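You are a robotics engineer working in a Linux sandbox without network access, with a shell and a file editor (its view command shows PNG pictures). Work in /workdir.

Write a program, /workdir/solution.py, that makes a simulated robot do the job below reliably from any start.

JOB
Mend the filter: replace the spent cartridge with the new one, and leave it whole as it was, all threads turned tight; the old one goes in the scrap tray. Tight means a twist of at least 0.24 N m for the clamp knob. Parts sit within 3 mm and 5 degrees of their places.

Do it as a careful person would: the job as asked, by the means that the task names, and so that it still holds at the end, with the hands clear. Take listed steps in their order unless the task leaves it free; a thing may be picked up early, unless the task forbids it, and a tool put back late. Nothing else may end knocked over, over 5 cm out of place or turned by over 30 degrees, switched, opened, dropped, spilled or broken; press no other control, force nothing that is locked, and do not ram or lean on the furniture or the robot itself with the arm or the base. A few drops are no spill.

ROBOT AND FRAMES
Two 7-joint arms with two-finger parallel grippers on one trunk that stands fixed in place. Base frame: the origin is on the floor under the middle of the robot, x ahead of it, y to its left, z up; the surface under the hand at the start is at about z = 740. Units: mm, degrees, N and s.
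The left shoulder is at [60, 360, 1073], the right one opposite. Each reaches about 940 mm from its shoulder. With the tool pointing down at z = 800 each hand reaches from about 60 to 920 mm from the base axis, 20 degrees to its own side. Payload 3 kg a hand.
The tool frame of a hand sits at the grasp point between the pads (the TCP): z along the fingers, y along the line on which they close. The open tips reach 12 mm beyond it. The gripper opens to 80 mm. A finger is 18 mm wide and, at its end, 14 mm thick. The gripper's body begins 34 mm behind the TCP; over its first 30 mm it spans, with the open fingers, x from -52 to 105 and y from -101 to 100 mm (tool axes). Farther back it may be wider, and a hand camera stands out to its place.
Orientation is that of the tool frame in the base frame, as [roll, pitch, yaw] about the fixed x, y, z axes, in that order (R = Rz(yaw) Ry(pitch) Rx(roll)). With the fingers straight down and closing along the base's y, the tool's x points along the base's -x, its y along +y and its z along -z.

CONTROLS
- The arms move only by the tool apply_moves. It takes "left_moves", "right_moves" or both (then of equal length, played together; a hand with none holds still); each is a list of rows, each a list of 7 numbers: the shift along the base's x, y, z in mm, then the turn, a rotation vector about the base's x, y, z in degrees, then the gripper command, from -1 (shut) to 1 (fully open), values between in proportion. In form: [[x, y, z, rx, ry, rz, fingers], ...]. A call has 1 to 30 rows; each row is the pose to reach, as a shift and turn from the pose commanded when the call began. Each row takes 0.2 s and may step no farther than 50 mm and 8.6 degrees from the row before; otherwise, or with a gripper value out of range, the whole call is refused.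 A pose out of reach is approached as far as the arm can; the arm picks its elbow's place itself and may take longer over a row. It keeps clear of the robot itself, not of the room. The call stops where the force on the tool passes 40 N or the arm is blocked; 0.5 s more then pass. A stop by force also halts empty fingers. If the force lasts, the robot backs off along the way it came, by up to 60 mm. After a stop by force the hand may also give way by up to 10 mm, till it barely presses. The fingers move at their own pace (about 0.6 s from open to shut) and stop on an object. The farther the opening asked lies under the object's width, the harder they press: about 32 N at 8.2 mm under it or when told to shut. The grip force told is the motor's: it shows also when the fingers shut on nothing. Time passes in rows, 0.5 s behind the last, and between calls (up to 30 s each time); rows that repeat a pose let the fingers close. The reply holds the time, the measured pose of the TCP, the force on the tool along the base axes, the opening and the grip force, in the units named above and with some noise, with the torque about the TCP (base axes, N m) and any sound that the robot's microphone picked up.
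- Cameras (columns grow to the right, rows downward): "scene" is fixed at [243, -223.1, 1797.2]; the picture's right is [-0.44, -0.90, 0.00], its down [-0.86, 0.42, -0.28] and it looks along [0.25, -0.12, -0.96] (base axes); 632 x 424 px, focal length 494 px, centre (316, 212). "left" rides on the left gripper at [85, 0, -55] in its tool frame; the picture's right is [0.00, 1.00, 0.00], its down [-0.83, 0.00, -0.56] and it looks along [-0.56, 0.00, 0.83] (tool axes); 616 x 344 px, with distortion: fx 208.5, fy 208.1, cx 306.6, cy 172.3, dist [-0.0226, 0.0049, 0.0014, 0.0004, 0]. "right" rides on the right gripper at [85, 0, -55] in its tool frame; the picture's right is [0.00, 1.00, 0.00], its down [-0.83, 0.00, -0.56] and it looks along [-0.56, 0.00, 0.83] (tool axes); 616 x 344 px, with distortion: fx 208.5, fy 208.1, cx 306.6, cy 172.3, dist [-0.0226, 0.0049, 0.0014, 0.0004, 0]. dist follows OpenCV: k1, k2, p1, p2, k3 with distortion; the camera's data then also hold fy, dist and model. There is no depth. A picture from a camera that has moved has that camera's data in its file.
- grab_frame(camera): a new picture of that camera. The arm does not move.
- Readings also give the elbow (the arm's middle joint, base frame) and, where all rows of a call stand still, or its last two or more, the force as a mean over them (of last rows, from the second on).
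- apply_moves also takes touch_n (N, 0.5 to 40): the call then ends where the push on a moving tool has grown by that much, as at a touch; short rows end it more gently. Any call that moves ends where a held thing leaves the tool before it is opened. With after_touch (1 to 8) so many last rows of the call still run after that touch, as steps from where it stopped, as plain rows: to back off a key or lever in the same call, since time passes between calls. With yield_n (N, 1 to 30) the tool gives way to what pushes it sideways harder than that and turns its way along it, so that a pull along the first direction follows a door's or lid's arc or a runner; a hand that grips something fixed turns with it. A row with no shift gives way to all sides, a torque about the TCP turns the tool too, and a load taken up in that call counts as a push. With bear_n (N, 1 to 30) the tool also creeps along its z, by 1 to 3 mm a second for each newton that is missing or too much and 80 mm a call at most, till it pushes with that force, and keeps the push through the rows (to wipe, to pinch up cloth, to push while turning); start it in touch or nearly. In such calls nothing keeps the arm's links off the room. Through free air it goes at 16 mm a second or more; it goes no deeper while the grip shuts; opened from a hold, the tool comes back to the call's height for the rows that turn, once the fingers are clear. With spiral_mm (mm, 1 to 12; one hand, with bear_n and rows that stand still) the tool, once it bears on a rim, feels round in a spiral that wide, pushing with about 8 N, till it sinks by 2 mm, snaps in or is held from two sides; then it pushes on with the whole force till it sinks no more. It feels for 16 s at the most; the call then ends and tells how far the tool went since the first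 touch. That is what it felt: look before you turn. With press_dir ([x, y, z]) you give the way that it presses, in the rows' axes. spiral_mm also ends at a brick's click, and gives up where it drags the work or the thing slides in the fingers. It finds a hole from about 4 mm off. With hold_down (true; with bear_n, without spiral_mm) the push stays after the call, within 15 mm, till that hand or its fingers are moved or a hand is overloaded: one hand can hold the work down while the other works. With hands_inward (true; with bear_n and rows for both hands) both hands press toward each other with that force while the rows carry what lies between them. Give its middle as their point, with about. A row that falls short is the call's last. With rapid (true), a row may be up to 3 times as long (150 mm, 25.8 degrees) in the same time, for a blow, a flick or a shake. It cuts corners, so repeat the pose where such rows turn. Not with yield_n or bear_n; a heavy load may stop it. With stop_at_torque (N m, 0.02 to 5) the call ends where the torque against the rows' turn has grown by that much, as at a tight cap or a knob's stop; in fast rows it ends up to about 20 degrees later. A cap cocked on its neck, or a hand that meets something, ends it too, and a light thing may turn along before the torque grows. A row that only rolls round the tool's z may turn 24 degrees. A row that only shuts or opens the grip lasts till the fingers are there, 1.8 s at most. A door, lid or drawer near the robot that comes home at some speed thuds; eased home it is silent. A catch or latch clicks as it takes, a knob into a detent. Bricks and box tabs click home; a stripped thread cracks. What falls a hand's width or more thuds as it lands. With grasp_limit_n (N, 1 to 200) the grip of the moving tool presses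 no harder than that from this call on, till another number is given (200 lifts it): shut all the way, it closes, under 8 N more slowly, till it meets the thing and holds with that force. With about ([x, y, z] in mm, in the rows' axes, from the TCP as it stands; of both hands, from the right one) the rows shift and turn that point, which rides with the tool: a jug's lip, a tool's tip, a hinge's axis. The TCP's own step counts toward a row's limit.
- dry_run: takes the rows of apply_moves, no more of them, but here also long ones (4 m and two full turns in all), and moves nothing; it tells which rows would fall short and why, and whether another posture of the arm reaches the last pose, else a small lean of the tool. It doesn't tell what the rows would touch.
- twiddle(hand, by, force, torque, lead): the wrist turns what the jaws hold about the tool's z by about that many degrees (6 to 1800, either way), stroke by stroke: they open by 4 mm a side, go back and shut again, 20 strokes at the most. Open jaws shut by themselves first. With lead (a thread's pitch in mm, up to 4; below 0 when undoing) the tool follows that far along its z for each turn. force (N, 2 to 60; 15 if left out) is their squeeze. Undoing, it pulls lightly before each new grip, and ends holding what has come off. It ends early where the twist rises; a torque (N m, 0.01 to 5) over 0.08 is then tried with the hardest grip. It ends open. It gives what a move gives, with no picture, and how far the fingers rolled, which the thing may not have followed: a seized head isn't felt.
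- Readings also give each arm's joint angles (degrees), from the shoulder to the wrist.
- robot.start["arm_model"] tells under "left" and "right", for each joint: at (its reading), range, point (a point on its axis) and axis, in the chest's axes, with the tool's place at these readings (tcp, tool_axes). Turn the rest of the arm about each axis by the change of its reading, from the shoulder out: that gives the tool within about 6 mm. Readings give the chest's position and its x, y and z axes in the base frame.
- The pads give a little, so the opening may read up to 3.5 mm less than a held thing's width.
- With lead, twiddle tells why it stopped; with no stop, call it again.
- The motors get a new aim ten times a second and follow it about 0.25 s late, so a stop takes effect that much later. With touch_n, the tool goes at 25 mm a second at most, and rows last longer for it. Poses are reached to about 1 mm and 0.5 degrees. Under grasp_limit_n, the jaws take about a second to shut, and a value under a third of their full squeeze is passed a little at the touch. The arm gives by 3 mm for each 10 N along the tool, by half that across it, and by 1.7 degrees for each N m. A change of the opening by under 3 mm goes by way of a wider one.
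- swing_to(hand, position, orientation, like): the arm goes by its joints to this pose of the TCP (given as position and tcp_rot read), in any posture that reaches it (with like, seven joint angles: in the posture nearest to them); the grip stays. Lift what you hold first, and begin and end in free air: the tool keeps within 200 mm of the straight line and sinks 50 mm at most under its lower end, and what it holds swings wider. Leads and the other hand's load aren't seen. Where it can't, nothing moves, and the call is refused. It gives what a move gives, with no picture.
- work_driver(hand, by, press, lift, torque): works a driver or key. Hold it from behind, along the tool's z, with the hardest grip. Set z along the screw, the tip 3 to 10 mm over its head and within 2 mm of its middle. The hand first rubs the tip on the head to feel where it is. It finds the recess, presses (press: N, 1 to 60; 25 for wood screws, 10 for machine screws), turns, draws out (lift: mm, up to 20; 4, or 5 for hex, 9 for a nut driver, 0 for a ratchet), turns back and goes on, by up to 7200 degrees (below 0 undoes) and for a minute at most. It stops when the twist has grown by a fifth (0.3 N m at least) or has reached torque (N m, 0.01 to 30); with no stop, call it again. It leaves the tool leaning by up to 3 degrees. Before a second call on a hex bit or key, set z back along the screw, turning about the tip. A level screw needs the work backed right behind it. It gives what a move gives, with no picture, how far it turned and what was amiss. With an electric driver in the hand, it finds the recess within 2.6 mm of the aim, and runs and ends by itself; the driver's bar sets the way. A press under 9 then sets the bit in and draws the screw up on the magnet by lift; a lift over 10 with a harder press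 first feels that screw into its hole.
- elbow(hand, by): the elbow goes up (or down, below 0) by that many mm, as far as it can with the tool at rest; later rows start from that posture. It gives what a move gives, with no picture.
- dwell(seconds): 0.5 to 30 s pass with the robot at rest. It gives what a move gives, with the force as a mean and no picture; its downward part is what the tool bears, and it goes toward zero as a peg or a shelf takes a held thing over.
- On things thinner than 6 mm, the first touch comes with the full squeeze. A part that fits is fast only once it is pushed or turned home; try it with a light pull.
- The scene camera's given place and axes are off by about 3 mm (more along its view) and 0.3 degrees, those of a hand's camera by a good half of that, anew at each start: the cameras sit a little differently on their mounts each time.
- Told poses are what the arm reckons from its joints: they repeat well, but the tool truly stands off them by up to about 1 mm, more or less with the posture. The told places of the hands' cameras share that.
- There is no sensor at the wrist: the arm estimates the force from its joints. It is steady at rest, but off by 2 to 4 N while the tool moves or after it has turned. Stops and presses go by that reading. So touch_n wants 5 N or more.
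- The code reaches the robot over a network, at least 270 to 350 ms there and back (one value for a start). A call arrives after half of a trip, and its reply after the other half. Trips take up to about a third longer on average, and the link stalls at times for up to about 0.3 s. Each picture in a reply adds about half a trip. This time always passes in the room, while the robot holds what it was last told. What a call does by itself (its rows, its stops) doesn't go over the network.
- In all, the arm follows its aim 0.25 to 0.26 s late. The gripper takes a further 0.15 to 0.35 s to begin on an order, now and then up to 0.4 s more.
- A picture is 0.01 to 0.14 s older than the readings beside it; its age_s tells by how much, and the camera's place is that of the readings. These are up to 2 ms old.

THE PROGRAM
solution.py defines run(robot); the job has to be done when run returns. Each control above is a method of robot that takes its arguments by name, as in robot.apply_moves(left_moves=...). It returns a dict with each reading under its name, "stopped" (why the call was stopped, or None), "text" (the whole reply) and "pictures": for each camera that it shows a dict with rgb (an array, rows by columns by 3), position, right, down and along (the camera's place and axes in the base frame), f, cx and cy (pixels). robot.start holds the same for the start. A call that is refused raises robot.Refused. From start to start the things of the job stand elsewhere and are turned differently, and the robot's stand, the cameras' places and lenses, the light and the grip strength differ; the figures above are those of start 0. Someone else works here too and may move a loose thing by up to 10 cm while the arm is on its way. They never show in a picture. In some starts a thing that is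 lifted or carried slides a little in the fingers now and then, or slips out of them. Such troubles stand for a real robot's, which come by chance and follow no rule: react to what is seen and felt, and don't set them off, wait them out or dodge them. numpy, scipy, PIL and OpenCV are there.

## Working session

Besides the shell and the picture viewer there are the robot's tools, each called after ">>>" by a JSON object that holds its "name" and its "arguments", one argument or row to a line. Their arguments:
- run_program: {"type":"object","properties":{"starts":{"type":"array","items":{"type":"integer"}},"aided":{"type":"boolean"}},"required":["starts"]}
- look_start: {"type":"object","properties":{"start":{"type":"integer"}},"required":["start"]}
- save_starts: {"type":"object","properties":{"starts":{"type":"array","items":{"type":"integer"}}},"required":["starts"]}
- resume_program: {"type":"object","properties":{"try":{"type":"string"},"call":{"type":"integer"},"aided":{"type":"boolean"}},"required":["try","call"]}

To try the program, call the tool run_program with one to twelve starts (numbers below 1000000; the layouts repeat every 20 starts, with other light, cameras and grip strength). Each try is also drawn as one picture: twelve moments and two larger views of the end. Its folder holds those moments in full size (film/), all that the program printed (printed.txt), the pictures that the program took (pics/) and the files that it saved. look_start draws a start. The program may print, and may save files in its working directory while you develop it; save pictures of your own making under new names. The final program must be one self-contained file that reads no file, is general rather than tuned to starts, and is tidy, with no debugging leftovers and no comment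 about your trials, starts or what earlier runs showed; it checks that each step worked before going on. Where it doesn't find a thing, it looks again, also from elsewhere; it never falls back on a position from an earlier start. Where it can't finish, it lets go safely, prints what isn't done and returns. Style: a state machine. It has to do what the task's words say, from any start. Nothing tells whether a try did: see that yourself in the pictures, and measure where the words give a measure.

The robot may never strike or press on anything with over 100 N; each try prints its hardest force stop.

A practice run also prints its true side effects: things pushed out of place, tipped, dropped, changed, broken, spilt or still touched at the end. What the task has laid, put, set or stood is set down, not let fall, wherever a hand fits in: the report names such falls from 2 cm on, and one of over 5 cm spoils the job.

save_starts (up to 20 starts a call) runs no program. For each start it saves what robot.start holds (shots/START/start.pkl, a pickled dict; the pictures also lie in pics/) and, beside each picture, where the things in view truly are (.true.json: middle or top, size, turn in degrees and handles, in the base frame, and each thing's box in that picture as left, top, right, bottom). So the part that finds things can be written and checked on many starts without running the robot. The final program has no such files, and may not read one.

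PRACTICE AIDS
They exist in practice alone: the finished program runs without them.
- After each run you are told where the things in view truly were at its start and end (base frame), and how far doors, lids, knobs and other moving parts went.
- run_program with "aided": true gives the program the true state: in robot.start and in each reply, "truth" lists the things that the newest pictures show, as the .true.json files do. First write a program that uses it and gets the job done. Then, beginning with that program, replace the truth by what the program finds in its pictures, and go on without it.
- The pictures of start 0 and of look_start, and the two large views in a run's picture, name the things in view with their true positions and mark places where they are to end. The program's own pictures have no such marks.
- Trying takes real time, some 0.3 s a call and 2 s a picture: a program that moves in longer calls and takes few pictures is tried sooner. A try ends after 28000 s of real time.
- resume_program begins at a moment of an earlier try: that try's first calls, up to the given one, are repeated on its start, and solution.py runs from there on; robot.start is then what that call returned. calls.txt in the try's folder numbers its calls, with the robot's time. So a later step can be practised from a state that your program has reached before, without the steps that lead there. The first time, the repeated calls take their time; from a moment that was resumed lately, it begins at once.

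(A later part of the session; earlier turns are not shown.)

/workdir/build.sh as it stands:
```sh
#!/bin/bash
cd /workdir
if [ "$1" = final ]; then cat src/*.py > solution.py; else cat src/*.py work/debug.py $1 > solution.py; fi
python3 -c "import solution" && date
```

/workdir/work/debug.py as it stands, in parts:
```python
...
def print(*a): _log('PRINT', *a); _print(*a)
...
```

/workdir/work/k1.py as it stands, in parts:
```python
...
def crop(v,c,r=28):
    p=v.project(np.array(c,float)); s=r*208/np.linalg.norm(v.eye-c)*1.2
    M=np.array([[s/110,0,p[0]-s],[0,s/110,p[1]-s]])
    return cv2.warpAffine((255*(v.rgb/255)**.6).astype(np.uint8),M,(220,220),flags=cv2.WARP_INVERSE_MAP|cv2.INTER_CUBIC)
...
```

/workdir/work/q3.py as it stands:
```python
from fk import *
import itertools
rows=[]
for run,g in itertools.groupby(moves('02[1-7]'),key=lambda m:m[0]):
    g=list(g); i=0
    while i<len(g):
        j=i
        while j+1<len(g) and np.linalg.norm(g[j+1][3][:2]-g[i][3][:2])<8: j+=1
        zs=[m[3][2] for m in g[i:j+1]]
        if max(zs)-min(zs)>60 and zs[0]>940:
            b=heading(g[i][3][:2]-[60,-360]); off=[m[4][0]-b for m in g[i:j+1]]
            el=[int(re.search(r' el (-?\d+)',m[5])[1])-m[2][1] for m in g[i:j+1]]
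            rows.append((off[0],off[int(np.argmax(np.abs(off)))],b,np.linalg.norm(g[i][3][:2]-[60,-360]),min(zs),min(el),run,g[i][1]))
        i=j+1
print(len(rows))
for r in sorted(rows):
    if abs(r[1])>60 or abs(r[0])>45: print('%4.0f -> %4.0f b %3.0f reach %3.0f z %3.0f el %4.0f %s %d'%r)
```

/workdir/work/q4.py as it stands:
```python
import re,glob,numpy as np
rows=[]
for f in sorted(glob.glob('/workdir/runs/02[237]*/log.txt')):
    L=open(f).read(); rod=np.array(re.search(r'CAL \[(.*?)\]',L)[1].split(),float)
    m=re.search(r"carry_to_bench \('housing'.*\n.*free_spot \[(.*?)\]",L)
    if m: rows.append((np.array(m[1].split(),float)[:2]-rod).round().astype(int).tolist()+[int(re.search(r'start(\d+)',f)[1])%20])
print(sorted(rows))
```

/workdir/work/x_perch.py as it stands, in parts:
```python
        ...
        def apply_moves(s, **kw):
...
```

```bash
cd /workdir/work && cat p4.py; sed -i "s/moves('[^']*')/moves(sys.argv[1])/" p4.py; grep -q "import sys" p4.py || sed -i '1i import sys' p4.py; python3 p4.py 036 | head -6; sed -i "s/02\[237\]/036/" q4.py; python3 q4.py; sed -i "s/moves('02\[1-7\]')/moves('036')/" q3.py; python3 q3.py
```

```text
from fk import *
from collections import defaultdict
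best=defaultdict(lambda:(1e9,))
for run,n,rod,p,q,l in moves('02[123]'):
    el=int(re.search(r' el (-?\d+)',l)[1])
    best[run]=min(best[run],(round(el-rod[1]),n,p.round().tolist(),q))
for r,b in sorted(best.items(),key=lambda x:x[1])[:10]: print(r,b)
036_start17097 (-266, 179, [546.0, -383.0, 774.0], [-15, 26, 10, 138, -16, 18, 9])
036_start9077 (-262, 205, [545.0, -366.0, 774.0], [-14, 26, 11, 138, -16, 17, 11])
036_start14088 (-232, 97, [468.0, -222.0, 1061.0], [17, -20, 2, 141, 1, 59, -42])
036_start15093 (-227, 36, [541.0, -135.0, 923.0], [-27, 15, 52, 130, -18, 42, -165])
036_start13087 (-223, 270, [486.0, -291.0, 1090.0], [5, -21, 4, 138, 2, 63, 8])
036_start20091 (-190, 127, [618.0, -530.0, 754.0], [-13, 38, -3, 117, 5, 25, 84])
[[-72, -88, 8], [56, -104, 10], [56, -104, 15], [56, -88, 18], [72, 136, 17], [72, 136, 17], [88, -104, 14], [88, -88, 13], [88, 152, 11], [104, 152, 7]]
162
 -47 ->  -49 b  48 reach 448 z 845 el -169 036_start9077 178
 -47 ->  -49 b  48 reach 451 z 846 el -170 036_start17097 152
 -22 ->   73 b  35 reach 559 z 759 el -168 036_start15093 229
 -22 ->   79 b  42 reach 544 z 759 el -164 036_start15093 240
```

```bash
cd /workdir && cat src/b_view.py && sed -n 1,166p src/c_find.py
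```

```text
# ---------------------------------------------------------------- geometry

def turn(vector):
    """Rotation matrix of a rotation vector."""
    return Rotation.from_rotvec(vector, degrees=True).as_matrix()


def unit(vector):
    return vector / (np.linalg.norm(vector, axis=-1, keepdims=True) + 1e-12)


def downward(yaw=0.0, lean=0.0):
    """Tool axes with the fingers down: at yaw 0 the camera is on the robot's side, and a lean raises it."""
    return turn(UP * yaw) @ np.diag([-1.0, 1.0, -1.0]) @ turn([0.0, lean, 0.0])


def tilt(axis):
    return np.degrees(np.arccos(np.clip(axis[2], -1.0, 1.0)))


def heading(way):
    return np.degrees(np.arctan2(way[1], way[0]))


def at(xy, z):
    return np.array([xy[0], xy[1], z], float)


def lattice(*axes):
    """Every combination of the given values, one a row."""
    return np.stack(np.meshgrid(*axes, indexing="ij"), -1).reshape(-1, len(axes))


def spread(reach, step):
    return np.arange(-(reach // step), reach // step + 1) * float(step)


@dataclass
class Pose:
    """Where a part is: the middle of its foot and the way from foot to top."""
    foot: np.ndarray
    axis: np.ndarray

    @property
    def upright(self):
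        return tilt(self.axis) < 10

    def point(self, height):
        return self.foot + height * self.axis

    def carried(self, place, axes):
        """This pose, given in the tool's axes, with the tool at the given pose."""
        return Pose(place + axes @ self.foot, axes @ self.axis)

    def held(self, place, axes):
        """This pose in the axes of a tool at the given pose."""
        return Pose((self.foot - place) @ axes, self.axis @ axes)


# ---------------------------------------------------------------- pictures

def camera_axes(picture):
    return np.array([picture["right"], picture["down"], picture["along"]], float)


class View:
    """A picture with its camera; `hand` (place, axes, opening) masks the fingers in it."""

    def __init__(self, picture, hand):
        self.rgb = picture["rgb"].astype(np.float32)
        self.eye = np.array(picture["position"], float)
        self.axes = camera_axes(picture)
        self.focal = np.array([picture["f"], picture.get("fy", picture["f"])])
        self.centre = np.array([picture["cx"], picture["cy"]], float)
        self.dist = np.array(picture.get("dist", np.zeros(5)), float)
        self.hand = hand
        self.clear = np.zeros(self.rgb.shape[:2], np.float32)
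        self.clear[3:-5, 3:-3] = 1.0
        self._mask_fingers(*hand)

    def remounted(self, error):
        """The view with its camera moved by error[:3] in the tool's axes, its centre by error[3:] pixels."""
        view = copy(self)
        view.eye, view.centre = self.eye + self.hand[1] @ error[:3], self.centre + error[3:]
        return view

    def _mask_fingers(self, place, axes, gap):
        tip = list(product((-10, 10), (-0.5, 16), (-12, 13)))
        shank = list(product((-11, 11), (3, 18), (-10,))) + list(product((-13, 13), (6, 42), (-40,)))
        for side, corners in product((-1, 1), (tip, shank)):
            self.blot(place + (np.array(corners, float) + [0, gap / 2, 0]) * [1, side, 1] @ axes.T)

    def blot(self, points):
        """Disregard the part of the picture that the points span."""
        cv2.fillConvexPoly(self.clear, cv2.convexHull(self.project(points).round().astype(np.int32)), 0.0)

    def project(self, points):
        local = (points - self.eye) @ self.axes.T
        depth = np.maximum(local[..., 2], 1.0)
        x, y = np.clip(local[..., 0] / depth, -3, 3), np.clip(local[..., 1] / depth, -3, 3)
        k1, k2, p1, p2, k3 = self.dist
        r2 = np.minimum(x * x + y * y, 4.0)
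        gain = 1 + r2 * (k1 + r2 * (k2 + r2 * k3))
        bent = np.stack([x * gain + 2 * p1 * x * y + p2 * (r2 + 2 * x * x),
                         y * gain + 2 * p2 * x * y + p1 * (r2 + 2 * y * y)], -1)
        return bent * self.focal + self.centre

    @staticmethod
    def read(image, pixels):
        """The image's values at pixels of shape (rows, columns, 2); 0 outside it."""
        if not pixels.size:
            return np.zeros(pixels.shape[:2] + image.shape[2:], np.float32)
        return np.concatenate([cv2.remap(image, pixels[i:i + 30000].astype(np.float32), None, cv2.INTER_LINEAR)
                               for i in range(0, len(pixels), 30000)])

    @cached_property
    def tones(self):
        """Brightness and two colour differences."""
        mix = np.array([[0.33, 0.34, 0.33], [0.7, -0.7, 0.0], [0.5, 0.5, -1.0]], np.float32)
        return cv2.GaussianBlur(self.rgb, (0, 0), 0.7) @ mix.T

    @cached_property
    def level(self):
        """The step in tone, per pixel, that counts as a clear edge at each place."""
        return 1.5 + 0.03 * cv2.GaussianBlur(self.tones[..., 0], (0, 0), 2.0)

    @cached_property
    def slopes(self):
        gx = cv2.Scharr(self.tones, cv2.CV_32F, 1, 0) / 32
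        gy = cv2.Scharr(self.tones, cv2.CV_32F, 0, 1) / 32
        products = np.stack([(gx * gx).sum(-1), (gx * gy).sum(-1), (gy * gy).sum(-1)], -1)
        return products / self.level[..., None] ** 2

    @cached_property
    def chroma(self):
        """Logs of red over green, of blue over green, and of green."""
        logs = np.log(cv2.GaussianBlur(self.rgb, (0, 0), 0.9) + 4)
        return np.dstack([logs[..., 0] - logs[..., 1], logs[..., 2] - logs[..., 1], logs[..., 1]])

    @cached_property
    def wood(self):
        """The chroma of the bench top, the brightest warm surface of any size."""
        red, blue, light = self.chroma[::4, ::4].reshape(-1, 3).T
        merit = np.clip(red - blue, 0, 0.45) * np.exp(light) * (red < 0.35)
        return np.median(np.c_[red, blue, light][merit >= np.percentile(merit, 88)], 0)

    @cached_property
    def colours(self):
        """For each colour's name, how well each pixel shows it, from 0 to 1; the bench sets the white balance."""
        def ramp(value, none, full):
            return np.clip((value - none) / (full - none), 0, 1).astype(np.float32)

        red, blue, light = np.moveaxis(self.chroma - self.wood, -1, 0)
        cool, purple = blue - red, red + 2 * blue
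        grey = ramp(cool, 0.08, 0.2) * ramp(cool, 0.75, 0.6)
        return {
            "blue": ramp(cool, 0.48, 0.6),
            "red": ramp(red, 0.16, 0.31) * ramp(purple, 0.38, 0.63),
            "orange": ramp(red, 0.15, 0.3) * ramp(purple, 0.45, 0.15),
            "brown": ramp(red, 0.0, 0.06) * ramp(purple, 0.68, 0.38) * ramp(light, -0.15, -0.35),
            "white": grey * ramp(light, -1.0, -0.6),
            "black": grey * ramp(light, -0.4, -0.75),
            "wood": ramp(cool, 0.23, 0.13) * ramp(abs(red - 0.03), 0.2, 0.12) * ramp(blue, -0.45, -0.3)
            * ramp(light, -1.3, -1.0),
        }

    def edge_support(self, pixels, normals):
        """From 0 to 1: how clearly an edge runs across each normal."""
        xx, xy, yy = np.moveaxis(self.read(self.slopes, pixels), -1, 0)
        nx, ny = normals[..., 0], normals[..., 1]
        across = xx * nx * nx + 2 * xy * nx * ny + yy * ny * ny
        strength = np.maximum(across - 4 * (xx + yy - across), 0)
        return strength / (strength + 1)

    def nearest_edges(self, pixels, normals, reach):
        """Way along each normal to the edge near it, in pixels, and that edge's weight."""
        steps = spread(reach + 0.75, 0.25)
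        profile = self.read(self.tones, pixels[:, None] + steps[:, None] * normals[:, None])
        slope = ndimage.gaussian_filter1d(profile, 2.0, axis=1, order=1, mode="nearest")
        slope = 4 * np.linalg.norm(slope, axis=-1) / (self.read(self.level, pixels[:, None]) + 1e-3)
        before, here, after = slope[:, :-2], slope[:, 1:-1], slope[:, 2:]
        peaks = (here > before) & (here >= after)
        merit = peaks * here / (here + 2) * np.exp(-(steps[1:-1] / reach) ** 2)
        best = np.arange(len(pixels)), merit.argmax(1)
        bend = np.minimum(before[best] - 2 * here[best] + after[best], -1e-6)
        way = steps[1:-1][best[1]] + 0.125 * np.clip((before[best] - after[best]) / bend, -1, 1)
        support = self.edge_support((pixels + way[:, None] * normals)[None], normals)[0]
        return way, support * peaks[best]


def crossing(part, starts, ways):
    """For lines in the part's own axes: where each enters and leaves each drum."""
    a = (ways[:, :2] ** 2).sum(1) + 1e-9
    b = (starts[:, :2] * ways[:, :2]).sum(1)
    rise = np.where(np.abs(ways[:, 2]) < 1e-6, 1e-6, ways[:, 2])
    for radius, low, high in part.drums:
        root = np.sqrt(np.maximum(b * b - a * ((starts[:, :2] ** 2).sum(1) - (radius - 0.1) ** 2), 0))
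        ends = np.sort([(low + 0.1 - starts[:, 2]) / rise, (high - 0.1 - starts[:, 2]) / rise], 0)
        yield np.maximum((-b - root) / a, ends[0]), np.minimum((-b + root) / a, ends[1])


def part_axes(pose, eye):
    """Rows: toward the eye, sideways, and along the part."""
    side = unit(np.cross(pose.axis, eye - pose.foot + 1e-6))
    return np.array([np.cross(side, pose.axis), side, pose.axis])


def hides(part, pose, eye, points):
    """Which of the points lie behind the part, seen from the eye."""
    frame = part_axes(pose, eye)
    lines = (points - pose.foot) @ frame.T, unit(eye - points) @ frame.T
    return np.any([leave > np.maximum(enter, 0) for enter, leave in crossing(part, *lines)], 0)


def outline(part, pose, eye):
    """Points on the part's rims and flanks, the edges' directions there, and which can be seen."""
    frame = part_axes(pose, eye)
    distance, _, eye_height = frame @ (eye - pose.foot)
    points, runs, shown = [], [], []

    def arc(radius, height, start, end, count, visible):
        angle = start + (end - start) * (np.arange(count) + 0.5) / count
        points.append(np.c_[radius * np.cos(angle), radius * np.sin(angle), np.full(count, height)])
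        runs.append(np.c_[-np.sin(angle), np.cos(angle), np.zeros(count)])
        shown.append(np.full(count, visible))

    for radius, low, high in part.drums:
        half = np.arccos(min(radius / distance, 1.0))
        for height, facing in ((low, eye_height < low), (high, eye_height > high)):
            crisp = not facing or part in (NEW, SPENT)
            arc(radius, height, -half, half, int(radius * 0.8), half > 0.2 and crisp)
            arc(radius, height, half, 2 * np.pi - half, int(radius * 1.4), facing)
        heights = np.arange(low + 2, high, 5.0)
        for angle in (-half, half):
            points.append(np.outer(heights, UP) + [radius * np.cos(angle), radius * np.sin(angle), 0])
            runs.append(np.tile(UP, (len(heights), 1)))
            shown.append(np.full(len(heights), half > 0.5))
    sunk = 0.2 * part.bore
    height = part.height - sunk if eye_height > part.height / 2 else sunk
    arc(part.bore, height, 0, 2 * np.pi, 14, False)
    points, runs = pose.foot + np.concatenate(points) @ frame, np.concatenate(runs) @ frame
    shown = np.concatenate(shown) & ~hides(part, pose, eye, points)
    if part.colour == "black" and np.linalg.norm(eye - pose.foot) > 200:    # from afar only its silhouette shows
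        behind, aside = 2 * points - eye, 1.5 * unit(np.cross(runs, eye - points))
        shown &= ~(hides(part, pose, eye, behind + aside) & hides(part, pose, eye, behind - aside))
    shown[-14:] = part.bore > 0 and abs(eye_height - part.height / 2) > part.height / 2 + 0.5 * distance
    return points, runs, shown


def trace(view, part, pose, others=()):
    """The part's outline in a view: points, pixels, normals, and which of them are in plain sight."""
    points, runs, shown = outline(part, pose, view.eye)
    pixels = view.project(points)
    normals = unit(view.project(points + 0.1 * runs) - pixels)[:, ::-1] * [1, -1]
    shown &= view.read(view.clear, pixels[None])[0] > 0.99
    for other, other_pose in others:
        shown &= ~hides(other, other_pose, view.eye, points)
    return points, pixels, normals, shown


def fit_edges(model, guess, doubt, reaches=(3.0, 2.0, 1.5, 1.5)):
    """Adjust numbers till outlines lie on edges; returns them with the share of outline matched.

    model(numbers) lists (view, part, pose, others in front); doubt is the guess's spread.
    """
    guess = np.array(guess, float)
    numbers, prior, share = guess.copy(), np.diag(1 / np.square(doubt)), 0.0
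    for reach in reaches:
        nudged = [model(numbers + 0.01 * step) for step in np.eye(len(numbers))]
        slopes, ways, weights = [], [], []
        for i, (view, part, pose, others) in enumerate(model(numbers)):
            _, pixels, normals, shown = trace(view, part, pose, others)
            if shown.sum() < 8:
                continue
            moved = [v.project(outline(q, p, v.eye)[0]) for v, q, p, _ in (n[i] for n in nudged)]
            slopes.append(((np.array(moved) - pixels) * normals).sum(-1).T[shown] / 0.01)
            way, weight = view.nearest_edges(pixels[shown], normals[shown], reach)
            ways.append(way)
            weights.append(weight)
        if not ways:
            return numbers, 0.0
        slopes, ways, weights = map(np.concatenate, (slopes, ways, weights))
        change = np.zeros(len(numbers))
        for scale in (reach, reach / 2, reach / 4, reach / 4):
            trust = 2 * weights / (1 + ((ways - slopes @ change) / scale) ** 2) ** 2
            change = np.linalg.solve((slopes.T * trust) @ slopes + prior,
                                     (slopes.T * trust) @ ways + prior @ (guess - numbers))
        numbers += change
        share = np.mean(weights * np.exp(-((ways - slopes @ change) / 1.2) ** 2))
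    return numbers, share


# ---------------------------------------------------------------- finding things

def likeness(view, part, pose, shifts, others=()):
    """From 0 to 1, for each shift of the pose: how well outline and colour agree with the view."""
    angle = np.arange(10) * np.pi / 5
    if abs(pose.axis[2]) > 0.7:
        top = pose.point(part.height * (pose.axis[2] > 0))
        lit = top + 0.7 * part.radius * np.c_[np.cos(angle), np.sin(angle), 0 * angle]
    else:
        lit = pose.point(np.linspace(0.4, 0.85, 10)[:, None] * part.height) + 0.6 * part.radius * UP
    spots = np.r_[lit, pose.point(np.linspace(0.1, 0.7, 10)[:, None] * part.height)]
    pixels = view.project(spots + shifts[:, None])
    seen = view.read(view.clear, pixels)
    shade = view.read(view.colours[part.colour], pixels) * seen
    if shade.sum(1).max() < 3:
        return np.zeros(len(shifts))
    for other, other_pose in others:
        seen *= ~hides(other, other_pose, view.eye, spots)
    colour = ((shade * seen).reshape(-1, 2, 10).sum(2) / np.maximum(seen.reshape(-1, 2, 10).sum(2), 4)).max(1)
    points, _, normals, shown = trace(view, part, pose, others)
    if colour.max() < 0.35 or shown.sum() < 16:
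        return np.zeros(len(shifts))
    support = view.edge_support(view.project(points[shown] + shifts[:, None]), normals[shown])
    return support.sum(1) / (shown.sum() + 4) * np.clip((colour - 0.2) / 0.4, 0, 1)


def agreement(views, part, pose, shifts, others=(), count=2):
    """The mean likeness in the few views that show the part best."""
    return np.sort([likeness(view, part, pose, shifts, others) for view in views], axis=0)[-count:].mean(0)


def filling(view, part, pose):
    """From 0 to 1: how little of the bench shows within the part's outline."""
    points, _, shown = outline(part, pose, view.eye)
    pixels = view.project(0.8 * points[shown] + 0.2 * part.middle(pose))[None]
    return np.maximum(view.read(view.colours[part.colour], pixels), 1 - view.read(view.colours["wood"], pixels)).mean()


def resting_axes(part, on_rod=False):
    """The ways in which the part's axis can point after a fall."""
    headings = np.arange(0, 180 if part.bore else 360, 6 if part.height > 50 else 15)
    return [turn(UP * angle) @ turn([0, lean, 0]) @ UP
            for lean in ((0, 5) if on_rod else (0, *part.tilts)) for angle in (headings if lean % 180 else [0])]


def tiles(around, reach, floor=BENCH):
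    """The middles of the 20 mm squares that cover the floor within reach of a place."""
    steps = lattice(spread(reach + 10, 20), spread(reach + 10, 20), [0.0])
    return at(around, floor) + steps[np.linalg.norm(steps, axis=1) < reach + 20]


def refine(views, part, pose, others=(), doubt=(4.0, 4.0, 0.01)):
    """The pose fitted to the edges, its likeness and how closely it fits; `doubt` is that about x, y and z."""
    def posed(numbers):
        axis = turn(UP * numbers[3]) @ pose.axis
        return Pose(part.middle(pose) + numbers[:3] - axis * part.height / 2, axis)

    numbers, share = fit_edges(lambda n: [(view, part, posed(n), others) for view in views], np.zeros(4), (*doubt, 6))
    fitted = posed(numbers)
    if part.colour == "black":      # its shadow has edges that fit as well
        share *= np.mean([filling(view, part, fitted) for view in views])
    return fitted, agreement(views, part, fitted, np.zeros((1, 3)), others)[0], share


def locate(views, part, ground, axes=(UP,), others=(), earlier=()):
    """The likeliest pose of a part that rests on one of the ground's tiles, and its likeness.

    What the earlier views show as well was there before the part, and doesn't count.
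    """
    distance = np.linalg.norm(ground + UP * part.height - views[0].eye, axis=1).min(initial=np.inf)
    count = int(np.clip(14 * views[0].focal[0] / distance, 6, 20))
    fine = ((np.arange(count) + 0.5) / count - 0.5) * 20
    shifts, found = lattice(fine, fine, [0.0]), defaultdict(list)
    for axis in axes:
        rest = Pose(UP * part.sag(axis) - axis * part.height / 2, axis)
        marks = rest.point(np.array([[0.3], [0.6], [1.0]]) * part.height)
        probes = ground[:, None] + (marks[:, None] + lattice(spread(14, 7), spread(14, 7), [0.0])).reshape(-1, 3)
        shades = [view.read(view.colours[part.colour], view.project(probes)).mean(1) for view in views]
        for tile in ground[np.max(shades, axis=0) > 0.12]:
            scores = agreement(views, part, Pose(tile + rest.foot, axis), shifts, others, count=3)
            found[round(tilt(axis))].append((Pose(tile + rest.foot + shifts[scores.argmax()], axis), scores.max()))
    fitted = []
    for alike in found.values():
        fresh = (pose for pose, score in sorted(alike, key=lambda f: -f[1])
                 if score > 0.1 and all(likeness(view, part, pose, shifts / 2).max() < score / 2 for view in earlier))
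        fitted += [refine(views, part, pose, others) for pose in islice(fresh, 5)]
    if not fitted:
        return None, 0.0
    place = part.middle(max(fitted, key=lambda f: f[1])[0])
    rivals = [f for f in fitted if np.linalg.norm(part.middle(f[0]) - place) < 20]
    return max(rivals, key=lambda f: f[1] * f[2] ** 2)[:2]


def locate_held(view, part, gripped, first_view):
    """The pose of a held part in the tool's axes, or None; in the first view it was as gripped.

    The pads centre it, so it can only have slid along them or swung between them.
    """
    pivot, long = min(-gripped.foot @ gripped.axis, part.height - 4), part.height > 50
    doubt = (0.5, 3, 2, 0.3, 0.3) if long else (0.2, 3, 0.4, 0.3, 0.2)

    def in_tool(numbers):
        axis = turn([numbers[4], numbers[2], 0.0]) @ gripped.axis
        return Pose(gripped.point(pivot) + [numbers[0], numbers[3], numbers[1]] - pivot * axis, axis)

    def fitted(seen, guess):
        return fit_edges(lambda n: [(seen, part, in_tool(n).carried(*seen.hand[:2]), ())], guess, doubt)

    before, _ = fitted(first_view, np.zeros(5))
    _, pixels, normals, shown = trace(view, part, in_tool(before).carried(*view.hand[:2]))
    then, clear = first_view.nearest_edges(pixels[shown], normals[shown], 2.0)
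    now, still = view.nearest_edges(pixels[shown], normals[shown], 2.0)
    if np.sum(clear * (still > 0.5) * (abs(now - then) < 0.7)) > 0.7 * clear.sum():
        return gripped
    slides, found = lattice(spread(12, 1), [0.0], np.arange(-6.0, 17.0)), []
    for swing in spread(24, 1.5 if long else 4):
        points, _, normals, shown = trace(view, part, in_tool(before + [0, 0, swing, 0, 0]).carried(*view.hand[:2]))
        pixels = view.project(points[shown] + (slides @ view.hand[1].T)[:, None])
        oddness = np.sqrt(np.abs(slides[:, 0]) + np.maximum(-slides[:, 2], 0) + abs(swing) / 3)
        scores = view.edge_support(pixels, normals[shown]).sum(1) / max(shown.sum(), 1)
        scores -= (0.05 if long else 0.15) * oddness
        found.append((scores.max(), [*slides[scores.argmax(), ::2], swing, 0, 0]))
    after, share = fitted(view, before + max(found)[1])
    return in_tool(after - before) if share > 0.25 else None


def plan_view(view, cells, height, others):
    """Pixels of a grid of places at one height, and which of them the view shows."""
    points = np.dstack([cells, np.full(cells.shape[:2], height)])
    pixels = view.project(points)
    seen = view.read(view.clear, pixels) > 0.99
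    for (part, pose), nudge in product(others, lattice([-4, 4], [-4, 4], [0])):
        seen &= ~hides(part, Pose(pose.foot + nudge, pose.axis), view.eye, points.reshape(-1, 3)).reshape(seen.shape)
    return pixels, seen


def grid(around, reach, step):
    xs, ys = around[0] + spread(reach[0], step), around[1] + spread(reach[1], step)
    return lattice(xs, ys).reshape(len(xs), len(ys), 2)


def in_rectangle(places, angle, size):
    return (np.abs(places @ turn(UP * angle)[:2, :2]) <= size / 2).all(-1)


def locate_tray(views, around, reach, others, known=None):
    """Middle and heading of the red tray, or None; a known pose stands unless another fits clearly better."""
    cells = grid(around, (reach + 90, reach + 90), 3)
    votes, counts = np.zeros((2, *cells.shape[:2]), np.float32)
    for view in views:
        pixels, seen = plan_view(view, cells, TRAY_RIM - 5, others)
        votes += seen * (2 * view.read(view.colours["red"], pixels) - 1)
        counts += seen
    votes /= np.maximum(counts, 1)
    best, tray = 0.4, None
    if known and votes[in_rectangle(cells - known[0], known[1], TRAY_SIZE)].mean() > 0.25:
        best, tray = votes[in_rectangle(cells - known[0], known[1], TRAY_SIZE)].mean() + 0.15, known
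    for angle in range(0, 180, 5):
        shape = in_rectangle(grid((0, 0), (93, 93), 3), angle, TRAY_SIZE).astype(np.float32)
        cover = cv2.filter2D(votes, -1, shape / shape.sum(), borderType=cv2.BORDER_CONSTANT)
        if cover.max() > best:
            best, tray = cover.max(), (cells[cover > cover.max() - 0.01].mean(0), angle)
    return tray
```

```bash
cd /workdir && ./build.sh final && awk 'length>120{print FILENAME": "FNR}' solution.py; python3 -m pyflakes solution.py 2>&1 | head; grep -nE "truth|open\(|debug|start [0-9]|trial" solution.py; wc -l solution.py; cp solution.py work/final_v1.py
```

```text
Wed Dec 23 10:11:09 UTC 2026
python3.13: No module named pyflakes
1006:    def in_open(self, xy):
1015:            self.go(at(self.in_open(self.arm.shoulder + (440, 320)), BENCH + 350))
1027:        self.go(at(self.in_open(self.arm.aim), self.arm.aim[2]))
1030:        place = at(self.in_open(xy), max(clear, height))
1517 solution.py
```

>>> {"name": "run_program", "arguments": {
  "starts": [100,101,102,103,104,105,106,107,108,109,110,111]
}}

```text
start 100: the program ran to its end; ended at 630 s after 292 calls; force stops 0; side effects: none; picture: runs/037_start100/film.png
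truly, at the start (base frame, mm): new cartridge middle [441.0, -262.0, 790.0], turned 59.0 degrees; filter housing middle [540.0, -335.0, 837.0], turned -90.0 degrees; clamp knob middle [540.0, -335.0, 916.0], turned -90.0 degrees; scrap tray top [484.0, -460.0, 744.0], turned 63.0 degrees; scrap tray middle [484.0, -460.0, 757.0], turned -117.0 degrees; ball washer middle [415.0, -36.0, 745.0], turned 90.0 degrees; ball washer middle [415.0, 22.0, 745.0], turned 90.0 degrees; ball washer middle [415.0, 80.0, 745.0], turned 90.0 degrees; seal ring middle [480.0, -36.0, 744.0], turned 90.0 degrees; seal ring middle [480.0, 22.0, 744.0], turned 90.0 degrees; seal ring middle [480.0, 80.0, 744.0], turned 90.0 degrees
truly, at the end (base frame, mm): new cartridge middle [540.0, -335.0, 828.0], turned 59.0 degrees; filter housing middle [540.0, -336.0, 837.0], turned -91.0 degrees; clamp knob middle [540.0, -335.0, 916.0], turned -180.0 degrees; spent cartridge middle [483.0, -462.0, 794.0], turned -86.0 degrees; scrap tray top [484.0, -460.0, 744.0], turned 63.0 degrees; scrap tray middle [484.0, -460.0, 757.0], turned -117.0 degrees; water filter leaflet middle [773.0, -481.0, 873.0], turned -95.0 degrees; blue badge middle [460.0, 545.0, 785.0], turned -90.0 degrees
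the housing slipped out of the fingers
done

start 101: the program ran to its end; ended at 632 s after 306 calls; force stops 0; side effects: none; picture: runs/037_start101/film.png
truly, at the start (base frame, mm): new cartridge middle [461.0, -19.0, 790.0], turned -26.0 degrees; filter housing middle [540.0, -135.0, 837.0], turned -90.0 degrees; clamp knob middle [540.0, -135.0, 916.0], turned -90.0 degrees; scrap tray top [440.0, -306.0, 744.0], turned 92.0 degrees; scrap tray middle [440.0, -306.0, 757.0], turned -88.0 degrees; water filter leaflet middle [741.0, -269.0, 873.0], turned -94.0 degrees
truly, at the end (base frame, mm): new cartridge middle [539.0, -135.0, 828.0], turned -26.0 degrees; filter housing middle [540.0, -135.0, 837.0], turned -96.0 degrees; clamp knob middle [540.0, -135.0, 916.0], turned 150.0 degrees; spent cartridge middle [439.0, -306.0, 794.0], turned -90.0 degrees; scrap tray top [440.0, -306.0, 744.0], turned 92.0 degrees; scrap tray middle [440.0, -306.0, 757.0], turned -88.0 degrees; water filter leaflet middle [741.0, -269.0, 873.0], turned -94.0 degrees
the pressure disc slipped out of the fingers
done

start 102: the program ran to its end; ended at 576 s after 274 calls; force stops 0; side effects: none; picture: runs/037_start102/film.png
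truly, at the start (base frame, mm): new cartridge middle [652.0, -98.0, 790.0], turned -76.0 degrees; filter housing middle [540.0, -135.0, 837.0], turned -90.0 degrees; clamp knob middle [540.0, -135.0, 916.0], turned -90.0 degrees; scrap tray top [566.0, -287.0, 744.0], turned 97.0 degrees; tap bonnet middle [610.0, 164.0, 755.0], turned 90.0 degrees; brass collar middle [545.0, 164.0, 746.0], turned 90.0 degrees; seal ring middle [480.0, 164.0, 744.0], turned 90.0 degrees; scrap tray middle [566.0, -287.0, 757.0], turned -83.0 degrees; tap bonnet middle [610.0, 222.0, 755.0], turned 90.0 degrees; brass collar middle [545.0, 222.0, 746.0], turned 90.0 degrees; ball washer middle [415.0, 164.0, 745.0], turned 90.0 degrees; seal ring middle [480.0, 222.0, 744.0], turned 90.0 degrees; drip grille middle [702.0, 197.0, 751.0], turned -90.0 degrees; ball washer middle [415.0, 222.0, 745.0], turned 90.0 degrees; tap bonnet middle [610.0, 280.0, 755.0], turned 90.0 degrees; brass collar middle [545.0, 280.0, 746.0], turned 90.0 degrees
truly, at the end (base frame, mm): new cartridge middle [540.0, -135.0, 828.0], turned -46.0 degrees; filter housing middle [540.0, -136.0, 837.0], turned -90.0 degrees; clamp knob middle [540.0, -135.0, 916.0], turned 150.0 degrees; spent cartridge middle [566.0, -286.0, 794.0], turned -90.0 degrees; scrap tray top [566.0, -287.0, 744.0], turned 97.0 degrees; scrap tray middle [566.0, -287.0, 757.0], turned -83.0 degrees; water filter leaflet middle [809.0, -269.0, 873.0], turned -89.0 degrees
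done

start 103: the program ran to its end; ended at 621 s after 300 calls; force stops 0; side effects: none; picture: runs/037_start103/film.png
truly, at the start (base frame, mm): new cartridge middle [319.0, -29.0, 790.0], turned -95.0 degrees; filter housing middle [440.0, -135.0, 837.0], turned -90.0 degrees; clamp knob middle [440.0, -135.0, 916.0], turned -90.0 degrees; scrap tray top [405.0, -283.0, 744.0], turned 64.0 degrees; scrap tray middle [405.0, -283.0, 757.0], turned -116.0 degrees
truly, at the end (base frame, mm): filter housing middle [440.0, -134.0, 837.0], turned -90.0 degrees; clamp knob middle [440.0, -135.0, 916.0], turned 150.0 degrees; spent cartridge middle [404.0, -288.0, 794.0], turned -90.0 degrees; scrap tray top [405.0, -283.0, 744.0], turned 64.0 degrees; scrap tray middle [405.0, -283.0, 757.0], turned -116.0 degrees; water filter leaflet middle [671.0, -263.0, 873.0], turned -97.0 degrees
the pressure disc slipped out of the fingers
done

start 104: the program ran to its end; ended at 578 s after 272 calls; force stops 0; side effects: none; picture: runs/037_start104/film.png
truly, at the start (base frame, mm): new cartridge middle [443.0, 18.0, 790.0], turned -104.0 degrees; filter housing middle [490.0, -185.0, 837.0], turned -90.0 degrees; clamp knob middle [490.0, -185.0, 916.0], turned -90.0 degrees; scrap tray top [404.0, -323.0, 744.0], turned 100.0 degrees; water filter leaflet middle [645.0, -295.0, 873.0], turned -94.0 degrees; scrap tray middle [404.0, -323.0, 757.0], turned -80.0 degrees; tap bonnet middle [560.0, 114.0, 755.0], turned 90.0 degrees; brass collar middle [495.0, 114.0, 746.0], turned 90.0 degrees; seal ring middle [430.0, 114.0, 744.0], turned 90.0 degrees
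truly, at the end (base frame, mm): new cartridge middle [490.0, -184.0, 828.0], turned -104.0 degrees; filter housing middle [490.0, -185.0, 837.0], turned -90.0 degrees; clamp knob middle [490.0, -185.0, 916.0], turned 164.0 degrees; spent cartridge middle [405.0, -326.0, 794.0], turned -90.0 degrees; scrap tray top [404.0, -323.0, 744.0], turned 100.0 degrees; scrap tray middle [404.0, -323.0, 757.0], turned -80.0 degrees; water filter leaflet middle [645.0, -295.0, 873.0], turned -94.0 degrees
done

start 105: the program ran to its end; ended at 591 s after 286 calls; force stops 0; side effects: none; picture: runs/037_start105/film.png
truly, at the start (base frame, mm): new cartridge middle [386.0, -52.0, 790.0], turned 21.0 degrees; filter housing middle [540.0, -235.0, 837.0], turned -90.0 degrees; clamp knob middle [540.0, -235.0, 916.0], turned -90.0 degrees; scrap tray top [495.0, -397.0, 744.0], turned 121.0 degrees; scrap tray middle [495.0, -397.0, 757.0], turned -59.0 degrees; seal ring middle [480.0, 64.0, 744.0], turned 90.0 degrees; brass collar middle [545.0, 64.0, 746.0], turned 90.0 degrees; ball washer middle [415.0, 64.0, 745.0], turned 90.0 degrees; tap bonnet middle [610.0, 64.0, 755.0], turned 90.0 degrees; seal ring middle [480.0, 122.0, 744.0], turned 90.0 degrees; brass collar middle [545.0, 122.0, 746.0], turned 90.0 degrees; ball washer middle [415.0, 122.0, 745.0], turned 90.0 degrees; tap bonnet middle [610.0, 122.0, 755.0], turned 90.0 degrees; water filter leaflet middle [770.0, -373.0, 873.0], turned -101.0 degrees; seal ring middle [480.0, 180.0, 744.0], turned 90.0 degrees; brass collar middle [545.0, 180.0, 746.0], turned 90.0 degrees
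truly, at the end (base frame, mm): new cartridge middle [540.0, -235.0, 828.0], turned 21.0 degrees; filter housing middle [539.0, -235.0, 837.0], turned -90.0 degrees; clamp knob middle [540.0, -235.0, 916.0], turned 170.0 degrees; spent cartridge middle [492.0, -398.0, 794.0], turned -90.0 degrees; scrap tray top [495.0, -397.0, 744.0], turned 121.0 degrees; scrap tray middle [495.0, -397.0, 757.0], turned -59.0 degrees; water filter leaflet middle [770.0, -373.0, 873.0], turned -101.0 degrees
the pressure disc caught on its way down
the housing caught on its way down
done

start 106: the program ran to its end; ended at 603 s after 282 calls; force stops 0; side effects: none; picture: runs/037_start106/film.png
truly, at the start (base frame, mm): new cartridge middle [557.0, -36.0, 790.0], turned -136.0 degrees; filter housing middle [590.0, -185.0, 837.0], turned -90.0 degrees; clamp knob middle [590.0, -185.0, 916.0], turned -90.0 degrees; scrap tray top [564.0, -371.0, 744.0], turned 65.0 degrees
truly, at the end (base frame, mm): new cartridge middle [589.0, -185.0, 828.0], turned -136.0 degrees; filter housing middle [590.0, -186.0, 837.0], turned -90.0 degrees; clamp knob middle [590.0, -185.0, 916.0], turned 150.0 degrees; spent cartridge middle [559.0, -373.0, 794.0], turned -89.0 degrees; scrap tray top [564.0, -371.0, 744.0], turned 65.0 degrees; scrap tray middle [564.0, -371.0, 757.0], turned -115.0 degrees; water filter leaflet middle [893.0, -340.0, 873.0], turned -92.0 degrees
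done

start 107: the program ran to its end; ended at 578 s after 274 calls; force stops 0; side effects: none; picture: runs/037_start107/film.png
truly, at the start (base frame, mm): new cartridge middle [549.0, -16.0, 790.0], turned 49.0 degrees; filter housing middle [540.0, -135.0, 837.0], turned -90.0 degrees; clamp knob middle [540.0, -135.0, 916.0], turned -90.0 degrees; scrap tray top [488.0, -291.0, 744.0], turned 111.0 degrees; brass collar middle [545.0, 164.0, 746.0], turned 90.0 degrees; tap bonnet middle [610.0, 164.0, 755.0], turned 90.0 degrees; seal ring middle [480.0, 164.0, 744.0], turned 90.0 degrees; ball washer middle [415.0, 164.0, 745.0], turned 90.0 degrees; brass collar middle [545.0, 222.0, 746.0], turned 90.0 degrees; tap bonnet middle [610.0, 222.0, 755.0], turned 90.0 degrees; scrap tray middle [488.0, -291.0, 757.0], turned -69.0 degrees; seal ring middle [480.0, 222.0, 744.0], turned 90.0 degrees; ball washer middle [415.0, 222.0, 745.0], turned 90.0 degrees; brass collar middle [545.0, 280.0, 746.0], turned 90.0 degrees; tap bonnet middle [610.0, 280.0, 755.0], turned 90.0 degrees; seal ring middle [480.0, 280.0, 744.0], turned 90.0 degrees
truly, at the end (base frame, mm): new cartridge middle [541.0, -134.0, 828.0], turned 18.0 degrees; filter housing middle [540.0, -135.0, 837.0], turned -90.0 degrees; clamp knob middle [540.0, -135.0, 916.0], turned 151.0 degrees; spent cartridge middle [486.0, -288.0, 794.0], turned -90.0 degrees; scrap tray top [488.0, -291.0, 744.0], turned 111.0 degrees; scrap tray middle [488.0, -291.0, 757.0], turned -69.0 degrees; water filter leaflet middle [731.0, -277.0, 873.0], turned -95.0 degrees
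done

start 108: the program ran to its end; ended at 599 s after 278 calls; force stops 0; side effects: none; picture: runs/037_start108/film.png
truly, at the start (base frame, mm): new cartridge middle [580.0, 46.0, 790.0], turned 145.0 degrees; filter housing middle [540.0, -135.0, 837.0], turned -90.0 degrees; clamp knob middle [540.0, -135.0, 916.0], turned -90.0 degrees; scrap tray top [483.0, -313.0, 744.0], turned 101.0 degrees; tap bonnet middle [610.0, 164.0, 755.0], turned 90.0 degrees; water filter leaflet middle [721.0, -253.0, 873.0], turned -100.0 degrees; tap bonnet middle [610.0, 222.0, 755.0], turned 90.0 degrees; scrap tray middle [483.0, -313.0, 757.0], turned -79.0 degrees; brass collar middle [545.0, 164.0, 746.0], turned 90.0 degrees
truly, at the end (base frame, mm): new cartridge middle [540.0, -135.0, 828.0], turned 145.0 degrees; filter housing middle [540.0, -135.0, 837.0], turned -89.0 degrees; clamp knob middle [540.0, -135.0, 916.0], turned 167.0 degrees; spent cartridge middle [483.0, -314.0, 794.0], turned -150.0 degrees; scrap tray top [483.0, -313.0, 744.0], turned 101.0 degrees; scrap tray middle [483.0, -313.0, 757.0], turned -79.0 degrees; water filter leaflet middle [721.0, -253.0, 873.0], turned -100.0 degrees
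done

start 109: the program ran to its end; ended at 578 s after 271 calls; force stops 0; side effects: none; picture: runs/037_start109/film.png
truly, at the start (base frame, mm): new cartridge middle [495.0, -268.0, 790.0], turned -75.0 degrees; filter housing middle [540.0, -385.0, 837.0], turned -90.0 degrees; clamp knob middle [540.0, -385.0, 916.0], turned -90.0 degrees; scrap tray top [477.0, -543.0, 744.0], turned 85.0 degrees; seal ring middle [480.0, -28.0, 744.0], turned 90.0 degrees; brass collar middle [545.0, -28.0, 746.0], turned 90.0 degrees; seal ring middle [480.0, -86.0, 744.0], turned 90.0 degrees; ball washer middle [415.0, -28.0, 745.0], turned 90.0 degrees; seal ring middle [480.0, 30.0, 744.0], turned 90.0 degrees
truly, at the end (base frame, mm): new cartridge middle [540.0, -385.0, 828.0], turned -60.0 degrees; filter housing middle [541.0, -385.0, 837.0], turned -90.0 degrees; clamp knob middle [540.0, -385.0, 916.0], turned -172.0 degrees; spent cartridge middle [473.0, -545.0, 794.0], turned -90.0 degrees; scrap tray top [477.0, -543.0, 744.0], turned 85.0 degrees; scrap tray middle [477.0, -543.0, 757.0], turned -95.0 degrees; water filter leaflet middle [748.0, -498.0, 873.0], turned -79.0 degrees; blue badge middle [460.0, 495.0, 785.0], turned -90.0 degrees
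the pressure disc caught on its way down
done

start 110: the program ran to its end; ended at 573 s after 274 calls; force stops 0; side effects: none; picture: runs/037_start110/film.png
truly, at the start (base frame, mm): new cartridge middle [676.0, -84.0, 790.0], turned -67.0 degrees; filter housing middle [590.0, -185.0, 837.0], turned -90.0 degrees; clamp knob middle [590.0, -185.0, 916.0], turned -90.0 degrees; scrap tray top [587.0, -398.0, 744.0], turned 96.0 degrees; scrap tray middle [587.0, -398.0, 757.0], turned -84.0 degrees; water filter leaflet middle [815.0, -343.0, 873.0], turned -89.0 degrees; seal ring middle [530.0, 114.0, 744.0], turned 90.0 degrees; ball washer middle [465.0, 114.0, 745.0], turned 90.0 degrees; brass collar middle [595.0, 114.0, 746.0], turned 90.0 degrees
truly, at the end (base frame, mm): new cartridge middle [590.0, -185.0, 828.0], turned -67.0 degrees; filter housing middle [590.0, -185.0, 837.0], turned -90.0 degrees; clamp knob middle [590.0, -185.0, 916.0], turned 155.0 degrees; spent cartridge middle [590.0, -397.0, 794.0], turned -75.0 degrees; scrap tray top [587.0, -398.0, 744.0], turned 96.0 degrees; scrap tray middle [587.0, -398.0, 757.0], turned -84.0 degrees; water filter leaflet middle [815.0, -343.0, 873.0], turned -89.0 degrees
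done

start 111: the program ran to its end; ended at 572 s after 270 calls; force stops 0; side effects: none; picture: runs/037_start111/film.png
truly, at the start (base frame, mm): new cartridge middle [612.0, -85.0, 790.0], turned -118.0 degrees; filter housing middle [640.0, -235.0, 837.0], turned -90.0 degrees; clamp knob middle [640.0, -235.0, 916.0], turned -90.0 degrees; scrap tray top [568.0, -392.0, 744.0], turned 125.0 degrees; ball washer middle [515.0, 64.0, 745.0], turned 90.0 degrees; ball washer middle [515.0, 122.0, 745.0], turned 90.0 degrees; ball washer middle [515.0, 180.0, 745.0], turned 90.0 degrees; seal ring middle [580.0, 64.0, 744.0], turned 90.0 degrees; seal ring middle [580.0, 122.0, 744.0], turned 90.0 degrees; seal ring middle [580.0, 180.0, 744.0], turned 90.0 degrees; brass collar middle [645.0, 64.0, 746.0], turned 90.0 degrees; brass collar middle [645.0, 122.0, 746.0], turned 90.0 degrees
truly, at the end (base frame, mm): new cartridge middle [640.0, -235.0, 828.0], turned -118.0 degrees; filter housing middle [641.0, -235.0, 837.0], turned -94.0 degrees; clamp knob middle [640.0, -235.0, 916.0], turned 143.0 degrees; spent cartridge middle [567.0, -393.0, 794.0], turned -90.0 degrees; scrap tray top [568.0, -392.0, 744.0], turned 125.0 degrees; scrap tray middle [568.0, -392.0, 757.0], turned -55.0 degrees; water filter leaflet middle [826.0, -379.0, 873.0], turned -95.0 degrees
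done
```

View /workdir/runs/037_start103/film.png

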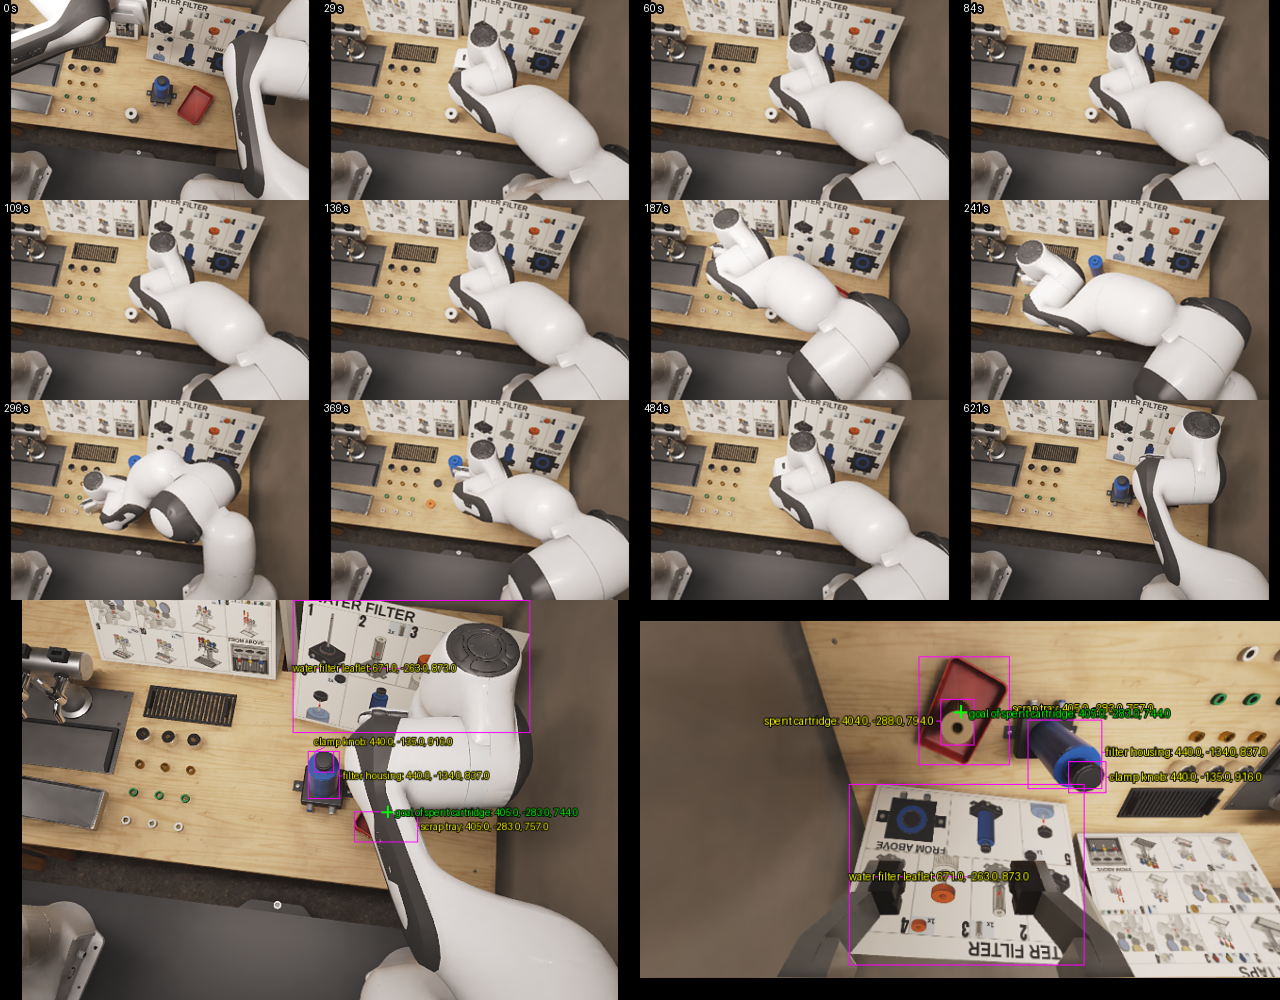

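```bash
cd /workdir && tail -14 runs/037_start100/calls.txt; ls runs/037_start103 runs/037_start103/pics | head -70 | tr '\n' ' '
```

```text
279 576.1 s apply_moves
280 601.5 s twiddle
281 603.0 s apply_moves
282 604.0 s apply_moves
283 605.1 s apply_moves
284 617.4 s twiddle
285 619.0 s apply_moves
286 620.3 s apply_moves
287 623.7 s apply_moves
288 624.1 s grab_frame
289 626.4 s apply_moves
290 626.7 s grab_frame
291 628.3 s apply_moves
292 629.5 s apply_moves
runs/037_start103: calls.txt film film.png pics printed.txt solution.py  runs/037_start103/pics: 000_left.json 000_left.png 000_right.json 000_right.png 000_scene.json 000_scene.png 007_right.json 007_right.png 009_right.json 009_right.png 013_right.json 013_right.png 017_right.json 017_right.png 019_right.json 019_right.png 022_right.json 022_right.png 096_right.json 096_right.png 103_right.json 103_right.png 112_right.json 112_right.png 124_right.json 124_right.png 127_right.json 127_right.png 136_right.json 136_right.png 145_right.json 145_right.png 151_right.json 151_right.png 153_right.json 153_right.png 155_right.json 155_right.png 157_right.json 157_right.png 162_right.json 162_right.png 166_right.json 166_right.png 170_right.json 170_right.png 173_right.json 173_right.png 182_right.json 182_right.png 188_right.json 188_right.png 192_right.json 192_right.png 195_right.json 195_right.png 201_right.json 201_right.png 207_right.json 207_right.png 209_right.json 
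```

```bash
cd /workdir && cat > work/mont.py <<'E'
import sys,glob,json,numpy as np
from PIL import Image,ImageDraw
runs=sorted(glob.glob(f'/workdir/runs/{sys.argv[1]}*'))
W,H=150,150
out=Image.new('RGB',(W*10,H*((len(runs)+1)//2)))
for i,d in enumerate(runs):
    js=sorted(glob.glob(d+'/pics/*_right.json')); P=np.array([json.load(open(j))['position'] for j in js])
    ref=P[-2]; sel=[j for j,p in zip(js,P) if np.linalg.norm(p-ref)<6 and int(j.split('/')[-1][:3])>140][-4:]+[js[-1]]
    for k,j in enumerate(sel):
        im=Image.open(j[:-4]+'png').convert('RGB').crop((206,0,406,200)).resize((W,H))
        ImageDraw.Draw(im).text((2,2),d.split('start')[1]+' #'+j.split('/')[-1][:3],fill=(0,255,255))
        out.paste(im,(W*(k+5*(i%2)),H*(i//2)))
out.save('/workdir/work/mont.png')
E
python3 work/mont.py 037; cat > solution.py <<'E'
import numpy as np
def run(robot):
    knob=lambda r:[(t['centre'],t.get('yaw')) for t in r.get('truth',[]) if t['name']=='clamp knob']
    r=robot.grab_frame(camera='right'); c=np.array(knob(r)[0][0],float); print('before',knob(r))
    p=np.array(robot.start['right_position']); d=c+[0,0,5]-p
    robot.apply_moves(right_moves=[[d[0]*s/8,d[1]*s/8,0,0,0,0,0.3] for s in range(1,9)])
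    robot.apply_moves(right_moves=[[0,0,d[2]*s/12,0,0,0,0.3] for s in range(1,13)])
    r=robot.apply_moves(right_moves=[[0,0,0,0,0,0,-1]]*8,grasp_limit_n=200); t0=r['right_wrist_torque'][2]
    print('gripped',r['right_wrist_torque'],r['right_tcp_rot'],knob(robot.grab_frame(camera='right')))
    for k in range(12):
        r=robot.apply_moves(right_moves=[[0,0,0,0,0,-0.7,-1]]*4)
        print('twist %.2f'%(r['right_wrist_torque'][2]-t0),r['right_tcp_rot'][2],knob(robot.grab_frame(camera='right')))
        if abs(r['right_wrist_torque'][2]-t0)>0.5: break
E
```

```text
(no output)
```

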